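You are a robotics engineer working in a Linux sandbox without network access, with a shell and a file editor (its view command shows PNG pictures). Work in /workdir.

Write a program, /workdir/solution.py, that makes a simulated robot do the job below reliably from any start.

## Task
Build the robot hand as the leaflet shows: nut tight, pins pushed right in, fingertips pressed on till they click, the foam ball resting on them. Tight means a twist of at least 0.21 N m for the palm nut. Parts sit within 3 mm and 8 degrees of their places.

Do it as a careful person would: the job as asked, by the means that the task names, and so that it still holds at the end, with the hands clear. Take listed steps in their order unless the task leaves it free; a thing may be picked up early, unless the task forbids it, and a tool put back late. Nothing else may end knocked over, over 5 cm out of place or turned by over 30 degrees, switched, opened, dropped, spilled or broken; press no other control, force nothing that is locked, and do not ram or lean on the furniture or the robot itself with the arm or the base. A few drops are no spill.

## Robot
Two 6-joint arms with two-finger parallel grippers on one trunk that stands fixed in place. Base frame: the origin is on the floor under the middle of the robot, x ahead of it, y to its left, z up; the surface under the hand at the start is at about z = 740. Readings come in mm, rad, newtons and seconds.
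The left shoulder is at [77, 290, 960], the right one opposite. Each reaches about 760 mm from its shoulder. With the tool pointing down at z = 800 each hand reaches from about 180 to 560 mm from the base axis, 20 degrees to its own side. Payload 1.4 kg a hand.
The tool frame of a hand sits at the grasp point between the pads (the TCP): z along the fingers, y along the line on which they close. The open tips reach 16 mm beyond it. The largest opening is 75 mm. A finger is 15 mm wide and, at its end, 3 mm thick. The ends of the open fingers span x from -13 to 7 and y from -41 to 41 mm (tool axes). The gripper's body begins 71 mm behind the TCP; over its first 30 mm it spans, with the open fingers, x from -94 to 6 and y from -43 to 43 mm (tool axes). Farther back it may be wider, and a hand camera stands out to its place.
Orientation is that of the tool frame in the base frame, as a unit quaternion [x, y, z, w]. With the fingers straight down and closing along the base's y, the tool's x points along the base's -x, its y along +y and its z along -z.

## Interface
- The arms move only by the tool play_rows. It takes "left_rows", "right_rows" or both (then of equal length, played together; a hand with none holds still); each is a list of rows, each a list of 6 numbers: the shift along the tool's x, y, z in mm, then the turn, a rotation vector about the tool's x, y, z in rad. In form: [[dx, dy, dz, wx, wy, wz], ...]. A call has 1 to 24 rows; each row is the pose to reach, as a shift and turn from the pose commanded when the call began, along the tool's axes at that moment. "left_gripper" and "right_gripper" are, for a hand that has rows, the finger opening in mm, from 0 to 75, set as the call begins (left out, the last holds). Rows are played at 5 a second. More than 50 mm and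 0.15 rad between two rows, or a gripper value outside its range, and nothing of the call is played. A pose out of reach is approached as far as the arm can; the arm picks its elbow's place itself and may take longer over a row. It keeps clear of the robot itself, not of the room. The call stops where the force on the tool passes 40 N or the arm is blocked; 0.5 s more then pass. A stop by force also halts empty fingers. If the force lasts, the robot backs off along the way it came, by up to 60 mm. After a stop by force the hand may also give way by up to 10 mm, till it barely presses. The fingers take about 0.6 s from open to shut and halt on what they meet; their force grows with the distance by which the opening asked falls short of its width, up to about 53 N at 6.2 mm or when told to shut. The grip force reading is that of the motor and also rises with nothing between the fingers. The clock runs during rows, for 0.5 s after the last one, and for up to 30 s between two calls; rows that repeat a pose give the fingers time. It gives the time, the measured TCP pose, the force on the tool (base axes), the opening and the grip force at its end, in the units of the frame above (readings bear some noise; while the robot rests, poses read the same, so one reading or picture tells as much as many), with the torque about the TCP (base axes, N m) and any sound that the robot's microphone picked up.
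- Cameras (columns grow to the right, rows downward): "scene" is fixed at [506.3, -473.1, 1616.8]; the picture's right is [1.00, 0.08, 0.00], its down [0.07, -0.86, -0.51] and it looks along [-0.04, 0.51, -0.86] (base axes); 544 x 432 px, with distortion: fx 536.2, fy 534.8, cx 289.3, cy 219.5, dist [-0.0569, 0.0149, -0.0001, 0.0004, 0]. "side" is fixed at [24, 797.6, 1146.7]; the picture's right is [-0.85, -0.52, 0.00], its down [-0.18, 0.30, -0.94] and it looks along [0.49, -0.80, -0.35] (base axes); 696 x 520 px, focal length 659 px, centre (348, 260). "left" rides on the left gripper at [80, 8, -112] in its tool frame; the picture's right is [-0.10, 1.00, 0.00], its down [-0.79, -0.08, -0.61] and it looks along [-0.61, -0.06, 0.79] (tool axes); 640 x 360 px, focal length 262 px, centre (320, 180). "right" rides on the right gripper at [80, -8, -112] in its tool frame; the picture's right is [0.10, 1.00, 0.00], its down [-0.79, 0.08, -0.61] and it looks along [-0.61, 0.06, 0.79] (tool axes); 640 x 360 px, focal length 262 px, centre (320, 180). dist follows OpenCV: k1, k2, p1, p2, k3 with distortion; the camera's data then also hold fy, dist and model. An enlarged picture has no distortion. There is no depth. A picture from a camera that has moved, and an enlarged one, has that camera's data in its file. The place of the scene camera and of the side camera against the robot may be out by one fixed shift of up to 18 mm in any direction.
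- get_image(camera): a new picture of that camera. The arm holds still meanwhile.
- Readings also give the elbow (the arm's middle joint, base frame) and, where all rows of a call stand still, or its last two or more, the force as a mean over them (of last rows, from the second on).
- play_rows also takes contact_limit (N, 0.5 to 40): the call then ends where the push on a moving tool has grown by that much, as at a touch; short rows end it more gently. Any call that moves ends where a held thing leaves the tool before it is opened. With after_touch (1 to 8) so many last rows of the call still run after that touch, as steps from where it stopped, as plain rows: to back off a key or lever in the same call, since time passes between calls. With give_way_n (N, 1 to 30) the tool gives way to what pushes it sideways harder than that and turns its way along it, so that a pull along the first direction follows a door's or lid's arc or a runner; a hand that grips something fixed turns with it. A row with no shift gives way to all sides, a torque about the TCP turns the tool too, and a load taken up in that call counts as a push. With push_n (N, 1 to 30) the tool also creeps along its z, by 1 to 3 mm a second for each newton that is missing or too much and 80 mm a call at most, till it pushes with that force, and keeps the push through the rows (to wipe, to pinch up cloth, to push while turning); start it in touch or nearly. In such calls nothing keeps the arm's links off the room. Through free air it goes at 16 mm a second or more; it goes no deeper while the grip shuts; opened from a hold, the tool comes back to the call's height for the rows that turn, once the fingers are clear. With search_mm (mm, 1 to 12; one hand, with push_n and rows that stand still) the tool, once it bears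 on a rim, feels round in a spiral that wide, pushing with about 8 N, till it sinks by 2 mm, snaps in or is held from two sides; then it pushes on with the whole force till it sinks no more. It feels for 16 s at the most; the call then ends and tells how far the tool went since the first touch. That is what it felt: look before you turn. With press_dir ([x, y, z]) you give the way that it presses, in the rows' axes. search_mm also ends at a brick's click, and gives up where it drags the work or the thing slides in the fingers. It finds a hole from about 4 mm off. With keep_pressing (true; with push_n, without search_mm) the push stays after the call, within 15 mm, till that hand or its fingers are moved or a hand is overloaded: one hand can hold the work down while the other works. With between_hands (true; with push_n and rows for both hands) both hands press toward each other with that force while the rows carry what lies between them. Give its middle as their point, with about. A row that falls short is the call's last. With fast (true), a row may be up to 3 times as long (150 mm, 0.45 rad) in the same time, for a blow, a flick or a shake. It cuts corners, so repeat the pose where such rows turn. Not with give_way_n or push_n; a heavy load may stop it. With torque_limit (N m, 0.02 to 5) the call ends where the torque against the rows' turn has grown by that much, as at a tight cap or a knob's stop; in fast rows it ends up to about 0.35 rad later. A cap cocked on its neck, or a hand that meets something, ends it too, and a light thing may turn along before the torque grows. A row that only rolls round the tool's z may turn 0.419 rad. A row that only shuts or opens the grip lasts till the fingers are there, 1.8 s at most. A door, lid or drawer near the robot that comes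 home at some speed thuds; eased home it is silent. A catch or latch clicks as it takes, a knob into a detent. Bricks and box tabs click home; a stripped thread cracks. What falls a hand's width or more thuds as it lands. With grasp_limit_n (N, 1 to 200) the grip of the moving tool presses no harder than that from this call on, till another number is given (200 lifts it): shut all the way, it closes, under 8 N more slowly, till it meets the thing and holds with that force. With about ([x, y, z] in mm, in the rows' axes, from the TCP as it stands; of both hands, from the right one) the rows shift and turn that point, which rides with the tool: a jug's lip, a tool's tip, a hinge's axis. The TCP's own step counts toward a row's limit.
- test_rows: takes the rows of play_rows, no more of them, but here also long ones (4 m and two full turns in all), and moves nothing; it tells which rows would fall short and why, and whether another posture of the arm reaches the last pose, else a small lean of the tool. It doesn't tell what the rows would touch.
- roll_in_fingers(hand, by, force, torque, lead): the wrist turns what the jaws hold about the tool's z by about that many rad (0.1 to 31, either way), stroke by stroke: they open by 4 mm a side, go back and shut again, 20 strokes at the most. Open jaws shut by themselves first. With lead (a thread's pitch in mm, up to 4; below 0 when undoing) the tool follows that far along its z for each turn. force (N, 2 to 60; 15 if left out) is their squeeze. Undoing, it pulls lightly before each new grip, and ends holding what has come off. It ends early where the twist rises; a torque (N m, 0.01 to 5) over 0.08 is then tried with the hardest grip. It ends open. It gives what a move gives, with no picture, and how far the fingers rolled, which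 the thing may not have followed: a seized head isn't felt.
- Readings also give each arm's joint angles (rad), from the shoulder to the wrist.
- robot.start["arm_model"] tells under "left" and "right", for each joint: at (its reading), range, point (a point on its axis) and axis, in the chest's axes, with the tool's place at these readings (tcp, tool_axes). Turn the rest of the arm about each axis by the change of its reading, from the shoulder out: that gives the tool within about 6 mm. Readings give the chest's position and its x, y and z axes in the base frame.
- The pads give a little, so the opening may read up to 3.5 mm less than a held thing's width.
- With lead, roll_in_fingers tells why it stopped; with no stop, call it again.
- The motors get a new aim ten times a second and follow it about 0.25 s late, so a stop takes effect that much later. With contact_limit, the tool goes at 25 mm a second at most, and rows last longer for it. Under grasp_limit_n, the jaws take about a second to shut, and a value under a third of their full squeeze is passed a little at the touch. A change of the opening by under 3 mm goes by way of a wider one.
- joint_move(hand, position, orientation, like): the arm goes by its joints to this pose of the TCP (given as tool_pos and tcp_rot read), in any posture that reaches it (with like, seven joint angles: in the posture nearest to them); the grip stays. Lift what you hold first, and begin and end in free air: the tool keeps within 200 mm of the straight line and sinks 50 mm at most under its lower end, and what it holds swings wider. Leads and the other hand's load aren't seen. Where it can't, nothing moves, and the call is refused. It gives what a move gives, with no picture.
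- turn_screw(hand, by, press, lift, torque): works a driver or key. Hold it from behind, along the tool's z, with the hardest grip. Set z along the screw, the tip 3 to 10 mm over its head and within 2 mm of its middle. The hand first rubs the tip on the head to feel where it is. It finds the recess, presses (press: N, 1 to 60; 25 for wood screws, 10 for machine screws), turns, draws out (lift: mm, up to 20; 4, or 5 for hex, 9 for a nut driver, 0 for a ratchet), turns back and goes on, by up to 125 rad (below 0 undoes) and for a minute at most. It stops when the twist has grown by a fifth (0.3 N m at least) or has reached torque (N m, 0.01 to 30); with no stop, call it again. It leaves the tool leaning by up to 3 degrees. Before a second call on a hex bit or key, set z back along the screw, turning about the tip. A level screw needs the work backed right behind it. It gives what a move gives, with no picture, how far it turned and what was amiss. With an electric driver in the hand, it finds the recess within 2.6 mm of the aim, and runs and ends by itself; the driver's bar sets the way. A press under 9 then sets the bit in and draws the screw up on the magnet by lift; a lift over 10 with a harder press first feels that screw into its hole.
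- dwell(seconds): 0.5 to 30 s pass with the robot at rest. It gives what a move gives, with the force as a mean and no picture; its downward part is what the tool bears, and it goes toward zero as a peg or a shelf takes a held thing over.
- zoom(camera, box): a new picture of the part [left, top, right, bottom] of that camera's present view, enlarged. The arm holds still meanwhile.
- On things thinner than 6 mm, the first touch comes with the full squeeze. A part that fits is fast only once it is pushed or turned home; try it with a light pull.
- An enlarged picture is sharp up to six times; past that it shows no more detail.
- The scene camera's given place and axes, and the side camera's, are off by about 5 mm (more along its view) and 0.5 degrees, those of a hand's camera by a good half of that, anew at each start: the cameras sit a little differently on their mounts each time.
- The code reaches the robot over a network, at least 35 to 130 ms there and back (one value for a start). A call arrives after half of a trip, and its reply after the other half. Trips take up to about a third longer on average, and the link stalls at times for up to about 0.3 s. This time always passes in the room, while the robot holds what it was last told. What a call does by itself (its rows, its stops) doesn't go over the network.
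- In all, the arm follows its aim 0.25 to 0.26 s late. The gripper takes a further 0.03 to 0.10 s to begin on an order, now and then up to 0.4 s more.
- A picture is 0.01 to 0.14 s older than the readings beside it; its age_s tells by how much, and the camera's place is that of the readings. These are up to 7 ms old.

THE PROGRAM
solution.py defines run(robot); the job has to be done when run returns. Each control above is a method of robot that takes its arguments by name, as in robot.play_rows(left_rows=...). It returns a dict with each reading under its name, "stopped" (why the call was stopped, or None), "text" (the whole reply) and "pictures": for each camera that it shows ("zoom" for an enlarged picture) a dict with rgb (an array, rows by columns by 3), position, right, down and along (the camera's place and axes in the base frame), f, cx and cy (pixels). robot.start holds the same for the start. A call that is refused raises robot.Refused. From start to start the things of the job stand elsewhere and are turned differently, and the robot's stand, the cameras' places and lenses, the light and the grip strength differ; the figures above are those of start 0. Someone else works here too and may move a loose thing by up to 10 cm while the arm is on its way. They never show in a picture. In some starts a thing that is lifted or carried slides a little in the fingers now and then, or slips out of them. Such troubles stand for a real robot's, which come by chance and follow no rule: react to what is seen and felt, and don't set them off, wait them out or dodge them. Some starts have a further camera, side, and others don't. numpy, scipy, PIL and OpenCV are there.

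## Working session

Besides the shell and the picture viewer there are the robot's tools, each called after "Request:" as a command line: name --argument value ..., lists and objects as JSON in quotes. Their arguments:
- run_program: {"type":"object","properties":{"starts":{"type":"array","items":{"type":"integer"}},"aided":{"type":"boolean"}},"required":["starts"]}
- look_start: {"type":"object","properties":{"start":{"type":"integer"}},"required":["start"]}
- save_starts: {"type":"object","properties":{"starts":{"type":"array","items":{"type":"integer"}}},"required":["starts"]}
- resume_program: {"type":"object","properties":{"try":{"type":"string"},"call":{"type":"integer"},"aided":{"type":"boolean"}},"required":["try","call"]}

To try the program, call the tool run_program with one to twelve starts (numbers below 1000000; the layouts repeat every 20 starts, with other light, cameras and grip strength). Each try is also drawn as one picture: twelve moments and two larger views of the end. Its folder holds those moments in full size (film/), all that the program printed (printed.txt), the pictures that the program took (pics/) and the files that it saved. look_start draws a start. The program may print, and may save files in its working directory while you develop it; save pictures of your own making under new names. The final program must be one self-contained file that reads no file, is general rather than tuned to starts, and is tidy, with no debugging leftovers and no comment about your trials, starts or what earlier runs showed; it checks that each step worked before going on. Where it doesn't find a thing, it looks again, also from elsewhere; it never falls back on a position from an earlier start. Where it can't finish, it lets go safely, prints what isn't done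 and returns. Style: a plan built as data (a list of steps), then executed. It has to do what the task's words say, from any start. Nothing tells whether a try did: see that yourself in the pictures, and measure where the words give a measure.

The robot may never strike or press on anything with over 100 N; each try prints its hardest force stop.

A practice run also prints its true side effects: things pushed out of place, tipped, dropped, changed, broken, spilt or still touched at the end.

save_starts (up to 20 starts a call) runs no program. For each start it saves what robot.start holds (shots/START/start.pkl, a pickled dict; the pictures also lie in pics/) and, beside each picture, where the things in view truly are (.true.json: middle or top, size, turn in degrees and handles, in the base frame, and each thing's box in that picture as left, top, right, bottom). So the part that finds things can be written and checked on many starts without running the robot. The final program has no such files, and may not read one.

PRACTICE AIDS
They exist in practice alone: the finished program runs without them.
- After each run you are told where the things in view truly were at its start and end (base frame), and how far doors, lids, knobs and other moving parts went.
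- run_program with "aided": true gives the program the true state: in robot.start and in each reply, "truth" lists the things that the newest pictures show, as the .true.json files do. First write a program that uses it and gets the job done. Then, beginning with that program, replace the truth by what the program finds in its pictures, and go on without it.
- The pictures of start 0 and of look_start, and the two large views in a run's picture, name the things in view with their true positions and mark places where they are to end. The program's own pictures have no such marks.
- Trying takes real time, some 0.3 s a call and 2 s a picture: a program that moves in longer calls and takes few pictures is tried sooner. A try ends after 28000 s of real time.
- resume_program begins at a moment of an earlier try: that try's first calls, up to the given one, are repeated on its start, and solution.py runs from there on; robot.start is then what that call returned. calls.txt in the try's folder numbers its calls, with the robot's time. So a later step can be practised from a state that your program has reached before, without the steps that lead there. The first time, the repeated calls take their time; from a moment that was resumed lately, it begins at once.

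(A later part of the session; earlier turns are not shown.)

```bash
cd /workdir && wc -l src/*.py && cat src/a_*.py src/b_*.py
```

```text
  165 src/a_geometry.py
  143 src/b_shapes.py
  205 src/c_parts.py
  232 src/d_fit.py
  208 src/e_arm.py
   72 src/f_find.py
  151 src/g_reach.py
  162 src/h_bench.py
  401 src/i_work.py
  269 src/j_plan.py
 2008 total
"""Builds the robot hand of the leaflet: motors, palm plate, nut, fingers, pins, fingertips, ball.

Every part has a small solid model. Its edges are fitted to the pictures, so that the held part and
its seat are measured by the same hand camera, and the arm's own errors drop out.
Lengths are in mm, angles in rad, poses are 4 x 4 matrices.
"""
from contextlib import suppress
from copy import copy
from dataclasses import dataclass, replace
from functools import cached_property, partial
from itertools import permutations, product

import cv2
import numpy as np
from scipy.optimize import least_squares
from scipy.spatial import ConvexHull
from scipy.spatial.distance import cdist
from scipy.spatial.transform import Rotation

TABLE = 740.0
DEG = np.pi / 180
THIRD = 2 * np.pi / 3
EX, EY, EZ = np.eye(3)


# ---------------------------------------------------------------- poses

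def unit(v):
    v = np.asarray(v, float)
    return v / np.maximum(np.linalg.norm(v, axis=-1, keepdims=True), 1e-12)


def pose(rotation, position=(0, 0, 0)):
    T = np.eye(4)
    T[:3, :3], T[:3, 3] = rotation, position
    return T


def shift(x=0.0, y=0.0, z=0.0):
    return pose(np.eye(3), (x, y, z))


def turn(rotvec):
    return pose(cv2.Rodrigues(np.asarray(rotvec, float))[0])


def inv(T):
    return pose(T[:3, :3].T, -T[:3, :3].T @ T[:3, 3])


def carry(T, points):
    return np.asarray(points, float) @ T[:3, :3].T + T[:3, 3]


def from_row(row):
    return shift(*row[:3]) @ turn(row[3:])


def to_row(T):
    return np.r_[T[:3, 3], Rotation.from_matrix(T[:3, :3]).as_rotvec()]


def gap(A, B):
    """Distance and angle between two poses."""
    row = to_row(inv(A) @ B)
    return np.linalg.norm(row[:3]), np.linalg.norm(row[3:])


def blend(A, B, share):
    return A @ from_row(share * to_row(inv(A) @ B))


def heading(v):
    return np.arctan2(v[1], v[0])


def wrap(angle, period=2 * np.pi):
    return (angle + period / 2) % period - period / 2


def angle_between(a, b):
    return np.arccos(np.clip(unit(a) @ unit(b), -1, 1))


def swing(a, b):
    """The least turn that takes direction a to direction b."""
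    return turn(unit(np.cross(a, b)) * angle_between(a, b))


def spun(T, centre, axis, degrees):
    return [shift(*centre) @ turn(axis * angle * DEG) @ shift(*-centre) @ T for angle in degrees]


def standing(x, y, yaw=0.0, z=TABLE):
    return shift(x, y, z) @ turn(EZ * yaw)


# ---------------------------------------------------------------- arm kinematics

class Chain:
    """The six joints of an arm: a turret, three pitch joints, a side swing and a roll."""
    USED = [0, 1, 3, 4, 5, 6]

    def __init__(self, model, chest):
        self.rest = np.array(model["at"])[self.USED]
        self.low, self.high = np.array(model["range"])[self.USED].T
        self.points = np.array(model["point"])[self.USED] + chest
        self.axes = unit(np.array(model["axis"])[self.USED])
        axes = Rotation.from_matrix(np.array(model["tool_axes"]).T).as_matrix()
        self.tool = pose(axes, np.array(model["tcp"]) + chest)
        wrist = self.points[5] + self.axes[5] * ((self.points[4] - self.points[5]) @ self.axes[5])
        self.wrist = carry(inv(self.tool), wrist)
        self.foot = self.points[0, :2]
        self.offset = np.linalg.norm(self.points[1, :2] - self.foot)
        self.upper, self.fore, self.drop = np.linalg.norm(np.diff([*self.points[1:4], wrist], axis=0), axis=1)
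        self.zero = self._angles(self.tool[None])[0]
        nudged = np.array([self.forward(self.rest + 0.01 * e) for e in np.eye(6)])
        self.sign = np.sign(np.diag(self._angles(nudged) - self.zero))

    def links(self, q):
        """How far each link has moved from its rest pose."""
        T, moved = np.eye(4), []
        for point, axis, angle in zip(self.points, self.axes, q - self.rest):
            R = cv2.Rodrigues(axis * angle)[0]
            T = T @ pose(R, point - R @ point)
            moved.append(T)
        return moved

    def forward(self, q):
        return self.links(q)[-1] @ self.tool

    def jacobian(self, q, point=(0, 0, 0)):
        """The shift (m) and turn of a point of the tool for a turn of each joint, in the base's axes."""
        links = np.array(self.links(q))
        axes = np.einsum("jab,jb->ja", links[:, :3, :3], self.axes)
        points = np.einsum("jab,jb->ja", links[:, :3, :3], self.points) + links[:, :3, 3]
        return np.c_[np.cross(axes, carry(links[-1] @ self.tool, point) - points) / 1000, axes].T

    def _angles(self, T):
        x, z = T[:, :3, 0], T[:, :3, 2]
        wrist = T[:, :3, :3] @ self.wrist + T[:, :3, 3]
        flat = wrist[:, :2] - self.foot
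        out = np.c_[unit(flat), np.zeros(len(T))]
        side = np.cross(EZ, out)
        pitch = np.arctan2((z * out).sum(1), -z[:, 2])
        lean = np.arcsin(np.clip((z * side).sum(1), -1, 1))
        inward = -(out * np.cos(pitch)[:, None] + EZ * np.sin(pitch)[:, None])
        roll = np.arctan2((np.cross(inward, x) * z).sum(1), (inward * x).sum(1))
        r = np.linalg.norm(flat, axis=1) - self.offset - self.drop * np.sin(pitch)
        h = wrist[:, 2] - self.points[1, 2] + self.drop * np.cos(pitch)
        cosine = (r * r + h * h - self.upper ** 2 - self.fore ** 2) / (2 * self.upper * self.fore)
        elbow = np.where(np.abs(cosine) < 1.04, np.arccos(np.clip(cosine, -1, 0.997)), np.nan)
        shoulder = np.arctan2(r, h) - np.arctan2(self.fore * np.sin(elbow), self.upper + self.fore * np.cos(elbow))
        return np.c_[np.arctan2(flat[:, 1], flat[:, 0]), shoulder, elbow, -pitch - shoulder - elbow, lean, roll]

    def inverse(self, T):
        """Joint angles for one pose or many; NaN where the arm is too short."""
        q = self.rest + self.sign * (self._angles(np.reshape(T, (-1, 4, 4))) - self.zero)
        return q.reshape(np.shape(T)[:-2] + (6,))

    def slack(self, q):
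        """The least angle that any joint has left; below zero it is out of reach."""
        room = np.minimum(q - self.low, self.high - q)
        room[..., 2] -= 0.48
        return np.nan_to_num(room.min(-1), nan=-1.0)


# ---------------------------------------------------------------- solid models

EYE = np.eye(4)


def spread(length):
    """Shares of a length, about one to the millimetre."""
    count = max(2, round(length))
    return (np.arange(count) + 0.5) / count


def circle(radius, z, angles):
    return np.c_[radius * np.cos(angles), radius * np.sin(angles), np.full(len(angles), float(z))]


def corners(xs, ys, zs):
    return np.array([(x, y, z) for x in xs for y in ys for z in zs], float)


class Shape:
    """Convex solids, edges (point, tangent), flanks (centre, axis, radius, slope) and globes (centre, radius)."""

    def __init__(self):
        self.solids, self.edges, self.flanks, self.globes = [], [], [], []

    def solid(self, points):
        points = np.asarray(points, float)
        planes = np.unique(ConvexHull(points).equations.round(4), axis=0)
        self.solids.append((planes, points))
        return self

    def line(self, *points, closed=False):
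        points = np.array(points + points[:closed], float)
            along = a + np.outer(spread(np.linalg.norm(b - a)), b - a)
            self.edges.append(np.c_[along, np.tile(unit(b - a), (len(along), 1))])
        return self

    def rings(self, *rings):
        for radius, z in rings:
            angles = 2 * np.pi * spread(2 * np.pi * radius)
            self.edges.append(np.c_[circle(radius, z, angles), circle(1, 0, angles + np.pi / 2)])
        return self

    def flank(self, *profile):
        for (r0, z0), (r1, z1) in zip(profile, profile[1:]):
            self.flanks.append(np.array([(0, 0, z0 + s * (z1 - z0), *EZ, r0 + s * (r1 - r0), (r1 - r0) / (z1 - z0))
                                         for s in spread(np.hypot(r1 - r0, z1 - z0))]))
        return self

    def round(self, *profile, sides=14):
        return self.solid(np.vstack([circle(r, z, 2 * np.pi * np.arange(sides) / sides) for r, z in profile]))

    def lathe(self, *profile):
        return self.round(*profile).flank(*profile)

    def globe(self, radius, z):
        self.globes.append((EZ * z, radius))
        angles = np.linspace(-1.4, 1.4, 7)
        return self.round(*zip(radius * np.cos(angles), z + radius * np.sin(angles)))

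    def tube(self, inner, outer, bottom, top, sides=12):
        for k in range(sides):
            angles = 2 * np.pi * np.array([k - 0.05, k + 1.05]) / sides
            self.solid(np.vstack([circle(r, z, angles) for r in (inner * 1.045, outer) for z in (bottom, top)]))
        return self

    def add(self, other, T=EYE, swell=0.0):
        R = T[:3, :3]
        for planes, points in other.solids:
            normals = planes[:, :3] @ R.T
            self.solids.append((np.c_[normals, planes[:, 3] - swell - normals @ T[:3, 3]], carry(T, points)))
        self.edges += [np.c_[carry(T, e[:, :3]), e[:, 3:] @ R.T] for e in other.edges]
        self.flanks += [np.c_[carry(T, f[:, :3]), f[:, 3:6] @ R.T, f[:, 6:]] for f in other.flanks]
        self.globes += [(carry(T, centre), radius) for centre, radius in other.globes]
        return self

    def around(self, other, count=3):
        for k in range(count):
            self.add(other, turn(EZ * 2 * np.pi * k / count))
        return self

    def points(self):
        return np.vstack([points for _, points in self.solids])

    def skin(self, grain=4.0):
        """Points about a grain apart all over the solids."""
        found = [self.points()]
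        for _, points in self.solids:
            for a, b, c in points[ConvexHull(points).simplices]:
                count = 1 + int(1.5 * np.linalg.norm([b - a, c - a, c - b], axis=1).max() / grain)
                u, v = np.array(np.triu_indices(count + 1)) / count
                found.append(np.outer(u, a) + np.outer(v - u, b) + np.outer(1 - v, c))
        found = np.vstack(found)
        found = found[np.unique(np.round(found / grain).astype(int) @ (1, 1000, 1000000), return_index=True)[1]]
        return found[self.distance(found) > -1]

    def _planes(self):
        sizes = [len(planes) for planes, _ in self.solids]
        return np.vstack([planes for planes, _ in self.solids]).astype(np.float32), np.cumsum([0] + sizes[:-1])

    def distance(self, points):
        """A lower bound of each point's distance from the solids; below zero inside."""
        planes, starts = self._planes()
        heights = np.asarray(points, np.float32) @ planes[:, :3].T + planes[:, 3]
        return np.maximum.reduceat(heights, starts, axis=-1).min(-1)

    def hides(self, points, eye, swell=-0.15):
        """Which of the points the solids hide from the eye."""
        if not self.solids or not len(points):
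            return np.zeros(len(points), bool)
        planes, starts = self._planes()
        near = points.astype(np.float32) @ planes[:, :3].T + (planes[:, 3] - swell)
        far = (planes[:, :3] @ eye + planes[:, 3] - swell).astype(np.float32)
        with np.errstate(divide="ignore", invalid="ignore"):
            cut = near / (near - far)
        enter = np.where(near > 0, np.where(far > 0, 2, cut), 0)
        leave = np.where((far > 0) & (near <= 0), cut, 1)
        return (np.maximum.reduceat(enter, starts, axis=1) < np.minimum.reduceat(leave, starts, axis=1)).any(1)

    def outline(self, eye):
        """Points, tangents and curve numbers of all edges and silhouettes, hidden ones too."""
        curves = list(self.edges)
        for flank in self.flanks:
            centre, axis, radius, slope = flank[:, :3], flank[:, 3:6], flank[:, 6:7], flank[:, 7:]
            height = ((eye - centre) * axis).sum(1, keepdims=True)
            toward = eye - centre - height * axis
            cosine = (radius + slope * height) / np.maximum(np.linalg.norm(toward, axis=1, keepdims=True), 1e-6)
            sine, toward = np.sqrt(np.maximum(1 - cosine ** 2, 0)), unit(toward)
            across = np.cross(axis, toward)
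            both = []
            for side in (1, -1):
                out = cosine * toward + side * sine * across
                both.append(np.c_[centre + radius * out, side * unit(axis + slope * out)][sine[:, 0] > 0])
            curves.append(np.vstack(both))
        for centre, radius in self.globes:
            rise = radius ** 2 / max(np.linalg.norm(eye - centre), radius + 1)
            rim = Shape().rings((np.sqrt(radius ** 2 - rise ** 2), rise))
            curves += Shape().add(rim, shift(*centre) @ swing(EZ, eye - centre)).edges
        stack = np.vstack(curves)
        return stack[:, :3], stack[:, 3:], np.repeat(np.arange(len(curves)), [len(c) for c in curves])
```

```bash
cd /workdir && cat src/c_*.py src/d_*.py
```

```text
# ---------------------------------------------------------------- the parts and the gripper

DOWN = pose(np.diag([-1.0, 1, -1]))
QUARTER, FLAT = turn(EZ * 90 * DEG), turn(-EY * 90 * DEG)
JAW_TIP = 14.9
PEG = shift(-31.95, 0, 86.35)
GREEN, LIGHT, DARK, BLUE, RED, ORANGE, BRASS, WOOD, KNOWN = range(9)


def base_shape():
    cup = Shape().tube(13.2, 16.5, 30, 46).rings((13.2, 46), (16.5, 46.9), (16.5, 30)).flank((16.5, 30), (16.5, 46.9))
    shape = Shape().round((61, 0), (61, 12), sides=24).rings((61, 11.5), (61, 1.3))
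    shape.round((45.85, 12), (45.85, 27.8), (43.7, 30), sides=24).flank((45.85, 12), (45.85, 27.8))
    shape.rings((45.85, 12), (45.85, 27.8)).around(Shape().add(cup, shift(23)))
    shape.around(Shape().add(Shape().rings((1.12, 13.5)), turn(EZ * 30 * DEG) @ shift(54)), 6)
    return shape.lathe((4, 30), (4, 91.7)).rings((2.96, 92.9))


def motor_shape():
    shape = Shape().lathe((13, 0.55), (13, 41.35)).lathe((2.95, 42.1), (2.95, 47.7), (1.8, 49))
    return shape.rings((13, 0.55), (13.27, 20.8), (13.27, 27), (13, 29.8), (13, 41.35), (2.95, 42.1), (1.8, 49))


def plate_shape():
    half, thick, top = 14.5, 7.2, 30.8
    arm = Shape().solid(corners((0, 67), (-half, half), (0, thick))).solid(corners((39, 67), (-half, half), (thick, top)))
    for z in (0, thick):
        arm.line((11, -half, z), (67, -half, z), (67, half, z), (11, half, z))
    for x, y, _ in corners((39, 67), (-half, half), (0,)):
        arm.line((x, y, thick), (x, y, top))
    for box in (((39, 67), (-half, half), (top,)), ((43.7, 62.3), (-7.35, 7.35), (top,))):
        arm.line(*corners(*box)[[0, 1, 3, 2]], closed=True)
    arm.add(Shape().rings((3.9, thick)), shift(23)).add(Shape().rings((3.7, half)), shift(53, 0, 21) @ turn(EX * 90 * DEG))
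    return Shape().around(arm).rings((4.35, thick))


def nut_shape():
    return Shape().lathe((14, 3), (14, 13.5)).lathe((8, 0), (8, 3)).rings((14, 3), (13.9, 13.5), (4.3, 14), (8, 0), (4.3, 0))


def finger_shape():
    outline = np.array([(7, 0), (7, 26.6), (21.6, 56.6), (-24.2, 86.35), (-39.9, 86.35), (-39.9, 78.65),
                        (5.05, 52.7), (-7, 26), (-7, 0)])
    faces = [np.insert(outline, 1, y, axis=1) for y in (-6.97, 6.97)]
    shape = Shape().line(*faces[0], closed=True).line(*faces[1], closed=True)
    for a, b in zip(*faces):
        shape.line(a, b)
    for link in ([0, 1, 7, 8], [1, 2, 6, 7], [2, 3, 4, 5, 6]):
        shape.solid(np.vstack([face[link] for face in faces]))
    shape.add(Shape().lathe((2.95, 0), (2.95, 8.15), (2, 9)).rings((2.95, 0), (2.95, 8.15)), PEG)
    return shape.add(Shape().rings((6.1, -7.3), (6.1, 7.3)), shift(12, 0, 55) @ turn(EX * 90 * DEG))


def pin_shape():
    ends = [circle(9.06, z, (30 + 60 * np.arange(6)) * DEG) for z in (0.1, 15.8)]
    shape = Shape().solid(np.vstack(ends)).line(*ends[0], closed=True).line(*ends[1], closed=True)
    for a, b in zip(*ends):
        shape.line(a, b)
    return shape.lathe((1.4, -27.7), (2.95, -26), (2.95, 0.1)).rings((1.4, -27.7), (2.95, -26), (2.95, 0.1))


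def jaw_shape():
    inner = [(5.49, 0, JAW_TIP), (5.8, 0, 0.8), (6.03, 3.22, -51.4)]
    outer = [(5.49, 2.97, JAW_TIP), (5.99, 7.56, -12.4), (6.07, 21.63, -46.1)]
    rear = [(-6.18, 0, JAW_TIP), (-26.7, 0.5, -9.4), (-45.6, 2.1, -29.4)]
    shape = Shape().line(*outer).line(outer[0], inner[0], *rear)
    shape.solid(inner[:2] + outer[:2] + rear[:2] + [(-6.18, 2.97, JAW_TIP), (-26.7, 6, -9.4)])
    shape.solid(inner[1:] + outer[1:] + rear[1:] + [(-45.6, 14, -29.4), (-26.7, 6, -9.4), (-45.6, 21.6, -51.4)])
    return shape.solid([rear[2], (-45.6, 14, -29.4), inner[2], outer[2], *corners((-94, 6), (3.3, 21.6), (-62, -71))])


def wrist_shape():
    """The gripper's body, the camera on its stick and the wrist."""
    shape = Shape().solid(corners((-94, 6), (-44, 44), (-101, -71))).solid(corners((-5, 85), (-14, 14), (-131, -116)))
    shape.solid(carry(shift(80, 0, -112) @ turn(-EY * 38 * DEG), corners((-14, 14), (-22, 22), (-28, 0))))
    return shape.add(Shape().round((42, -101), (42, -200), sides=8), shift(-44))


JAW, WRIST, MIRROR = jaw_shape(), wrist_shape(), np.diag([1.0, -1, 1, 1])


def jaws(opening):
    return Shape().add(JAW, shift(0, opening / 2)).add(JAW, shift(0, -opening / 2) @ MIRROR)


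def gripper(opening):
    return jaws(opening).add(WRIST)


@dataclass(eq=False)
class Grasp:
    """The tool's pose in the part's frame, the part's width there, and how little the grasp is liked.

    The jaws come and go square to their closing line, except in a skew grasp, which they leave along their own axis.
    """
    tool: np.ndarray
    width: float
    cost: float
    skew: bool = False


def grasps(place, width, leans=(0, 11, 22, 33, 44, 54, -11, -22, -33, -44), dislike=1.0):
    """Grasps from above a place, leaning about the jaws' line; the jaws' lowest corner is level with it."""
    found = []
    for lean in np.array(leans) * DEG:
        rise = 5.9 * (np.cos(lean) + abs(np.sin(lean)))
        tool = place @ shift(z=rise) @ turn(-EY * lean) @ DOWN @ shift(z=5.9 - JAW_TIP)
        found.append(Grasp(tool, width, lean ** 2 * (dislike if lean > 0 else 2)))
    return found


def either_way(place, width, **more):
    return grasps(place, width, **more) + grasps(place @ turn(EZ * np.pi), width, **more)


@dataclass(eq=False)
class Rest:
    """A way in which a part can lie on the table, and the grasps that take it from there."""
    T: np.ndarray
    grasps: list


def fallen(T, place, width, **more):
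    return Rest(T, either_way(inv(T) @ place, width, **more))


def fallen_finger(side):
    """A finger on its flat side is taken by the middle link."""
    flat = turn(EX * side * 90 * DEG)
    place = shift(5, 0, 37) @ turn(-EY * 65 * DEG) @ inv(flat) @ shift(z=-5)
    options = grasps(place, 13.5, (-52, -44, -33, -22, -11)) + grasps(place @ shift(-2) @ turn(EZ * np.pi), 13.5, (-11,))
    return Rest(shift(z=7.2) @ flat, [replace(grasp, cost=0, skew=True) for grasp in options])


@dataclass(eq=False)
class Kind:
    """A sort of part.

    colours: the least share of each; gloss: the share that may mirror the table; fold: its symmetry about z.
    It enters its seat along its own -z and meets it depth mm from home.
    hover: how far over it the open jaws stop to look.
    stages: how far from home it is aimed on its way in, and how far from home it may then still be.
    pushes: the forces (N) that it is pushed in with; nudge: how far the aim is moved after a miss.
    rests: the usual one comes first, and each is a quarter turn from the one before.
    """
    name: str
    shape: Shape
    colours: dict
    rests: list
    count: int = 1
    fold: int = 24
    hover: float = 60.0
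    depth: float = 0.0
    stages: tuple = ()
    pushes: tuple = (2.0, 4.0)
    gloss: float = 0.0
    nudge: float = 1.2
    squeeze: float = 200.0
    weight: float = 0.0

    def __post_init__(self):
        points = self.shape.points()
        self.middle = (points.min(0) + points.max(0)) / 2 * (1 if self.fold == 1 else EZ)
        self.radius = np.linalg.norm(points - self.middle, axis=1).max()
        self.turns = np.array([turn(EZ * 2 * np.pi * k / self.fold) for k in range(self.fold)])
        self.skin, self.grasps = self.shape.skin(), self.rests[0].grasps

    def rest(self, T):
        return max(self.rests, key=lambda rest: rest.T[2, :3] @ T[2, :3])

    def resting(self, rest, place, step):
        """The poses that look different, a step of yaw apart, with the middle over a place on the table."""
        period = 2 * np.pi / self.fold if abs(rest.T[2, 2]) > 0.9 else 2 * np.pi
        centred = shift(*-carry(rest.T, self.middle)[:2]) @ rest.T
        return [standing(*place[:2], yaw) @ centred for yaw in np.arange(0, period - 0.01 if period > 1 else 0.01, step)]


BASE = Kind("wrist base", base_shape(), {LIGHT: 0.1, DARK: 0.15},
            [Rest(EYE, [g for k in range(6) for g in grasps(standing(0, 0, k * 20 * DEG, 60), 8, (0, 8, 15, 22, 28, 34))])],
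            fold=3, gloss=0.1, weight=12.3)
MOTOR = Kind("motor", motor_shape(), {LIGHT: 0.01, DARK: 0, BLUE: 0.04},
             [Rest(EYE, grasps(shift(z=21), 26)), fallen(shift(z=13) @ FLAT, shift(-29, 0, 5.5), 26)],
             count=3, depth=17, stages=((12, 13), (0, 3)), gloss=0.25, weight=1)
PLATE = Kind("palm plate", plate_shape(), {LIGHT: 0.4}, [Rest(EYE, either_way(shift(53, 0, 11) @ QUARTER, 28))],
             fold=3, depth=21, stages=((15, 17), (0, 3)), gloss=0.3, weight=2)
NUT = Kind("palm nut", nut_shape(), {BRASS: 0.6},
           [Rest(EYE, grasps(shift(z=3), 28)), fallen(shift(z=14) @ FLAT, shift(-10.5, 0, 6.5), 28),
            fallen(shift(z=13.7) @ DOWN, shift(z=2), 28)],
           hover=45, depth=13, stages=((4, 9.5),))
FINGER = Kind("finger", finger_shape(), {BLUE: 0.85},
              [Rest(shift(z=8) @ turn(-EY * 2 * DEG), either_way(shift(z=52), 14)), fallen_finger(1), fallen_finger(-1)],
              count=3, fold=1, hover=65, depth=24, stages=((19, 20), (0, 3)), nudge=2.5)
PIN = Kind("pin", pin_shape(), {RED: 0.4},
           [fallen(shift(z=7.9) @ FLAT, shift(-9, 0, 2.4), 18.1, dislike=4), fallen(shift(z=15.9) @ DOWN, shift(z=2), 18.1)],
           count=3, fold=6, hover=40, depth=27, stages=((23, 23.5), (14, 16), (0, 8)), pushes=(1.2, 2.8))
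TIP = Kind("fingertip", Shape().lathe((8, 0), (8, 12.3)).globe(8, 12.3).rings((8, 0)), {ORANGE: 0.6},
           [Rest(EYE, grasps(shift(z=3), 16)), fallen(shift(z=8) @ FLAT, shift(-10.5, 0, 2), 16)],
           count=3, hover=45, depth=9, stages=((4, 6),))
BALL = Kind("foam ball", Shape().globe(24.9, 25), {LIGHT: 0.85}, [Rest(EYE, grasps(shift(z=16), 50))],
            depth=9, stages=((0, 5),), pushes=(0.7,), squeeze=8)
KINDS = (BASE, PLATE, FINGER, BALL, MOTOR, NUT, PIN, TIP)
CLAMPS = either_way(inv(FLAT) @ shift(6, 0, -5) @ QUARTER, 47)
HOLDER = Shape().solid(corners((-13, 13), (-13, 13), (-1, 21)))


# ---------------------------------------------------------------- fitting models to pictures

TINTS = ((GREEN, 0, 0), (LIGHT, 0.2, 0.11), (BLUE, -0.03, 0.42), (RED, 0.8, 0.07), (ORANGE, 0.78, -0.35),
         (ORANGE, 0.85, -0.6), (BRASS, 0.25, -0.4), (BRASS, 0.42, -0.55), (WOOD, 0.45, -0.1))


class View:
    """A picture without distortion and the pose of its camera (x right, y down, z ahead)."""

    def __init__(self, picture, T=None):
        rgb = np.ascontiguousarray(picture["rgb"], np.uint8)
        self.f, self.centre = picture["f"], np.array([picture["cx"], picture["cy"]]) - 0.5
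        if picture.get("dist") is not None:
            lens = np.array([[self.f, 0, self.centre[0]], [0, self.f, self.centre[1]], [0, 0, 1]])
            given = lens.copy()
            given[1, 1] = picture.get("fy", self.f)
            rgb = cv2.undistort(rgb, given, np.asarray(picture["dist"], float), None, lens)
        self.rgb, self.size = rgb, np.array(rgb.shape[1::-1])
        self.T = camera_pose(picture) if T is None else T
        logs = cv2.GaussianBlur(np.sqrt(rgb.astype(np.float32) + 8), (0, 0), 0.7)
        self.tones = logs @ np.float32([[0.33, 0.9, -0.4], [0.33, -0.9, -0.4], [0.33, 0, 0.8]])
        self.heed = np.ones(rgb.shape[:2], np.float32)

    @cached_property
    def colours(self):
        """The name of each pixel's colour, with the table's green as the measure of the light."""
        logs = np.log(cv2.GaussianBlur(self.rgb.astype(np.float32), (0, 0), 1) + 6)
        shades = logs @ np.float32([[1, 0, 0.33], [-1, -1, 0.33], [0, 1, 0.33]])
        greenness = -(shades[..., 0] + shades[..., 1]) * (shades[..., 0] - shades[..., 1] < 0.5)
        shades -= np.median(shades[greenness >= np.percentile(greenness, 93) - 0.13], axis=0)
        nearest = np.argmin([((shades[..., :2] - np.float32(t[1:])) ** 2).sum(2) for t in TINTS], axis=0)
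        names = np.uint8([t[0] for t in TINTS])[nearest]
        return np.where((names == LIGHT) & (shades[..., 2] < -0.3), np.uint8(DARK), names)

    def crop(self, centre, radius):
        """The part of the view round a point."""
        half = 1.3 * radius * self.scale(centre)
        middle = np.clip(self.project(centre), 0, self.size)
        low, high = np.int32(np.clip([middle - half, middle + half], 0, self.size))
        part = copy(self)
        for layer in ("rgb", "tones", "heed", "colours"):
            setattr(part, layer, getattr(self, layer)[low[1]:high[1], low[0]:high[0]])
        part.centre, part.size = self.centre - low, high - low
        return part

    def only(self, mask):
        """The view with no heed for edges that do not border on a mask."""
        view = copy(self)
        view.heed = cv2.dilate(np.float32(mask), np.ones((7, 7)))
        return view

    def project(self, points):
        local = carry(inv(self.T), points)
        return self.centre + self.f * local[..., :2] / np.maximum(local[..., 2:], 1)

    def holds(self, pixels, border=2):
        return ((pixels > border) & (pixels < self.size - 1 - border)).all(-1)

    def scale(self, point):
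        """Pixels to the millimetre at a point."""
        return self.f / max(carry(inv(self.T), point)[2], 1)

    def on_level(self, pixels, z):
        """Where the rays of these pixels meet a level plane."""
        flat = (np.asarray(pixels, float) - self.centre) / self.f
        rays = flat @ self.T[:3, :2].T + self.T[:3, 2]
        return self.T[:3, 3] + rays * (z - self.T[2, 3]) / np.minimum(rays[..., 2:], -1e-3)


def camera_pose(picture):
    axes = np.c_[picture["right"], picture["down"], picture["along"]]
    return pose(Rotation.from_matrix(axes).as_matrix(), picture["position"])


def mosaic(robot, camera, count):
    """A camera's whole picture, count times as fine, pieced together from enlarged ones."""
    whole = robot.start["pictures"][camera]
    height, width = whole["rgb"].shape[:2]
    lens = {key: count * whole[key] for key in ("f", "cx", "cy")}
    rgb = np.zeros((count * height, count * width, 3), np.uint8)
    size = np.array([width, height]) * 1.06 / count
    for cell in np.ndindex(count, count):
        corner = ((width, height) - size) * cell / (count - 1)
        tile = robot.zoom(camera=camera, box=[int(v) for v in (*corner, *(corner + size))])["pictures"]["zoom"]
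        k = lens["f"] / tile["f"]
        u, v = (lens[key] - 0.5 - k * (tile[key] - 0.5) for key in ("cx", "cy"))
        cv2.warpAffine(np.uint8(tile["rgb"]), np.array([[k, 0, u], [0, k, v]]), rgb.shape[1::-1], rgb,
                       borderMode=cv2.BORDER_TRANSPARENT)
    return {**tile, **lens, "rgb": rgb}


def sample(image, pixels):
    return cv2.remap(image, np.float32(pixels), None, cv2.INTER_LINEAR, borderMode=cv2.BORDER_REPLICATE)


class Trace:
    """The edges of a shape that a view should show, and the steps of colour found across them."""

    def __init__(self, view, shape, T, screens=(), most=420):
        eye = view.T[:3, 3]
        own_eye = carry(inv(T), eye)
        points, tangents, curves = shape.outline(own_eye)
        keep = np.flatnonzero(view.holds(view.project(carry(T, points))))
        stride = max(len(keep) / (1.7 * most), 1.5 / view.scale(T[:3, 3]), 1)
        keep = keep[(np.arange(int(len(keep) / stride)) * stride).astype(int)]
        for screen in screens:
            keep = keep[~screen.hides(carry(T, points[keep]), eye, 0.3)]
        keep = keep[~shape.hides(points[keep], own_eye)]
        self.view, self.stride, self.points, self.curves = view, stride, points[keep], curves[keep]
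        self.pixels = view.project(carry(T, self.points))
        along = unit(view.project(carry(T, self.points + 0.1 * tangents[keep])) - self.pixels)
        self.normals = along[:, ::-1] * (1, -1)
        self.steps = self.strengths = None

    def seek(self, reach):
        """Finds the few strongest steps of colour within reach (pixels) across each edge point."""
        offsets = np.arange(-int(reach) - 2, int(reach) + 3)
        lines = self.pixels[:, None] + offsets[:, None] * self.normals[:, None]
        along = self.normals[:, None, ::-1] * (1.3, -1.3)
        tones = sum(sample(self.view.tones, lines + k * along) for k in (-1, 0, 1)) / 3
        slope = np.linalg.norm(tones[:, 2:] - tones[:, :-2], axis=2)
        before, here, after = slope[:, :-2], slope[:, 1:-1], slope[:, 2:]
        peaks = np.where((here > before) & (here >= after), here, 0) * sample(self.view.heed, lines[:, 2:-2])
        places = offsets[2:-2] + 0.5 * (after - before) / np.maximum(2 * here - before - after, 1e-6)
        best = np.argsort(-peaks, axis=1)[:, :4]
        peaks = np.take_along_axis(peaks, best, 1)
        self.steps = np.where(peaks > 0, np.take_along_axis(places, best, 1), 0)
        self.strengths = peaks ** 2 / (peaks ** 2 + 0.5 ** 2) * np.sqrt(peaks / np.maximum(peaks[:, :1], 1e-6))

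    def misses(self, T, blur):
        """How far each edge point lies from its likeliest step (pixels), and the trust in that."""
        moved = ((self.view.project(carry(T, self.points)) - self.pixels) * self.normals).sum(1)
        apart = self.steps - moved[:, None]
        trust = self.strengths * np.exp(-0.5 * (apart / blur) ** 2)
        sharp = trust ** 2 + 1e-30
        return (apart * sharp).sum(1) / sharp.sum(1), trust.max(1)

    def agreement(self, T):
        """The share of the edges that is found, all directions counting alike, and their length as seen (mm)."""
        scale = self.view.scale(T[:3, 3])
        apart = cdist(self.pixels, self.pixels) / (self.stride * scale)
        lengths = 1.77 * self.stride / np.exp(-apart ** 2).sum(1)
        spans = self.normals.T @ (self.normals * lengths[:, None]) + 5 * np.eye(2)
        weights = (self.normals @ np.linalg.inv(spans) * self.normals).sum(1) * lengths
        return np.average(self.misses(T, max(1.0, 0.3 * scale))[1], weights=weights), lengths.sum()

    def slopes(self, T):
        """How the edge points move across their edges with a shift and turn along the shape's axes."""
        M = inv(self.view.T) @ T
        local = carry(M, self.points)
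        across = np.c_[self.normals, -(self.normals * local[:, :2]).sum(1) / local[:, 2]]
        across = (across * self.view.f / local[:, 2:]) @ M[:3, :3]
        return np.c_[across, np.cross(self.points, across)]

    def equations(self, T, blur):
        """Normal equations for the pose. Each curve may lie a little off as a whole, as chamfers do."""
        miss, trust = self.misses(T, blur)
        rows = np.c_[self.slopes(T), miss]
        weights = trust / (0.6 * blur) ** 2
        system = rows.T @ (rows * weights[:, None])
        member = (self.curves == np.unique(self.curves)[:, None]) * weights
        sums, bias = member @ rows, 0.1 * self.view.scale(T[:3, 3]) + 0.1
        system -= sums.T @ (sums / (member.sum(1) + bias ** -2)[:, None])
        return system[:6, :6], system[:6, 6]


@dataclass
class Fit:
    T: np.ndarray
    doubt: np.ndarray
    score: float = 0.0
    length: float = 0.0

    @property
    def merit(self):
        return (self.score - 0.25) * np.sqrt(self.length)


def doubt(T, frame, shifts, turns):
    """The covariance of a pose that is known within these mm and degrees along a frame's axes."""
    M = inv(T) @ frame
    R = M[:3, :3]
    spans = np.block([[R, np.cross(M[:3, 3], R.T).T], [np.zeros((3, 3)), R]])
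    spans = spans * np.r_[np.ones(3) * shifts, np.ones(3) * turns * DEG]
    return spans @ spans.T


def refine(view, shape, prior, screens=(), start=None, reach=2.5):
    """Draws a pose on to the edges in a view, from up to reach mm away."""
    T, weight = prior.T if start is None else start, np.linalg.inv(prior.doubt)
    for share in (1, 0.45, 0.2):
        trace = Trace(view, shape, T, screens)
        if len(trace.points) < 9:
            return Fit(prior.T, prior.doubt)
        span = max(3.0, share * reach * view.scale(T[:3, 3]))
        trace.seek(1.3 * span)
        for narrowing in (0.7, 0.6, 0.5, 0.4, 0.33):
            system, pull = trace.equations(T, narrowing * span)
            T = T @ from_row(np.linalg.solve(weight + system, pull + weight @ to_row(inv(T) @ prior.T)))
    return Fit(T, np.linalg.inv(weight + system), *trace.agreement(T))


def slide(view, shape, guesses, screens=(), reach=20.0, grain=1.0, level=False):
    """Slides each guessed pose across the picture to where its edges match best; the best comes first."""
    middle = shape.points().mean(0)
    centre = carry(guesses[0], middle)
    shrink = min(1.0, 1 / (grain * view.scale(centre)))
    span = max(2, round(reach * view.scale(centre) * shrink))
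    tones = cv2.resize(view.tones, None, fx=shrink, fy=shrink, interpolation=cv2.INTER_AREA)
    dx, dy = (cv2.Sobel(tones, cv2.CV_32F, *order, scale=0.25) for order in ((1, 0), (0, 1)))
    xx, xy, yy = ((a * b) @ np.ones(3, np.float32) for a, b in ((dx, dx), (dx, dy), (dy, dy)))
    maps, heed = [], cv2.resize(view.heed, xx.shape[::-1], interpolation=cv2.INTER_AREA)
    for angle in np.arange(8) * np.pi / 8:
        c, s = float(np.cos(angle)), float(np.sin(angle))
        share = (c * c * xx + 2 * c * s * xy + s * s * yy) / (xx + yy + 0.6)
        maps.append(np.pad(cv2.GaussianBlur(heed * share * share, (0, 0), 0.6), span + 1, constant_values=0.1))
    found = []
    for T in guesses:
        trace = Trace(view, shape, T, screens, most=220)
        if len(trace.points) < 12:
            continue
        bins = np.round(heading(trace.normals.T) * 8 / np.pi).astype(int) % 8
        cells = np.round((trace.pixels + 0.5) * shrink - 0.5).astype(int)
        votes = sum(maps[b][v + 1:v + 2 * span + 2, u + 1:u + 2 * span + 2] for b, (u, v) in zip(bins, cells))
        v, u = np.unravel_index(votes.argmax(), votes.shape)
        move, here = np.array([u - span, v - span]) / shrink, carry(T, middle)
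        there = (view.on_level(view.project(here) + move, here[2]) if level
                 else here + view.T[:3, :2] @ move / view.scale(here))
        found.append((votes.max() / len(bins), shift(*(there - here)) @ T))
    return [T for _, T in sorted(found, key=lambda pair: -pair[0])]
```

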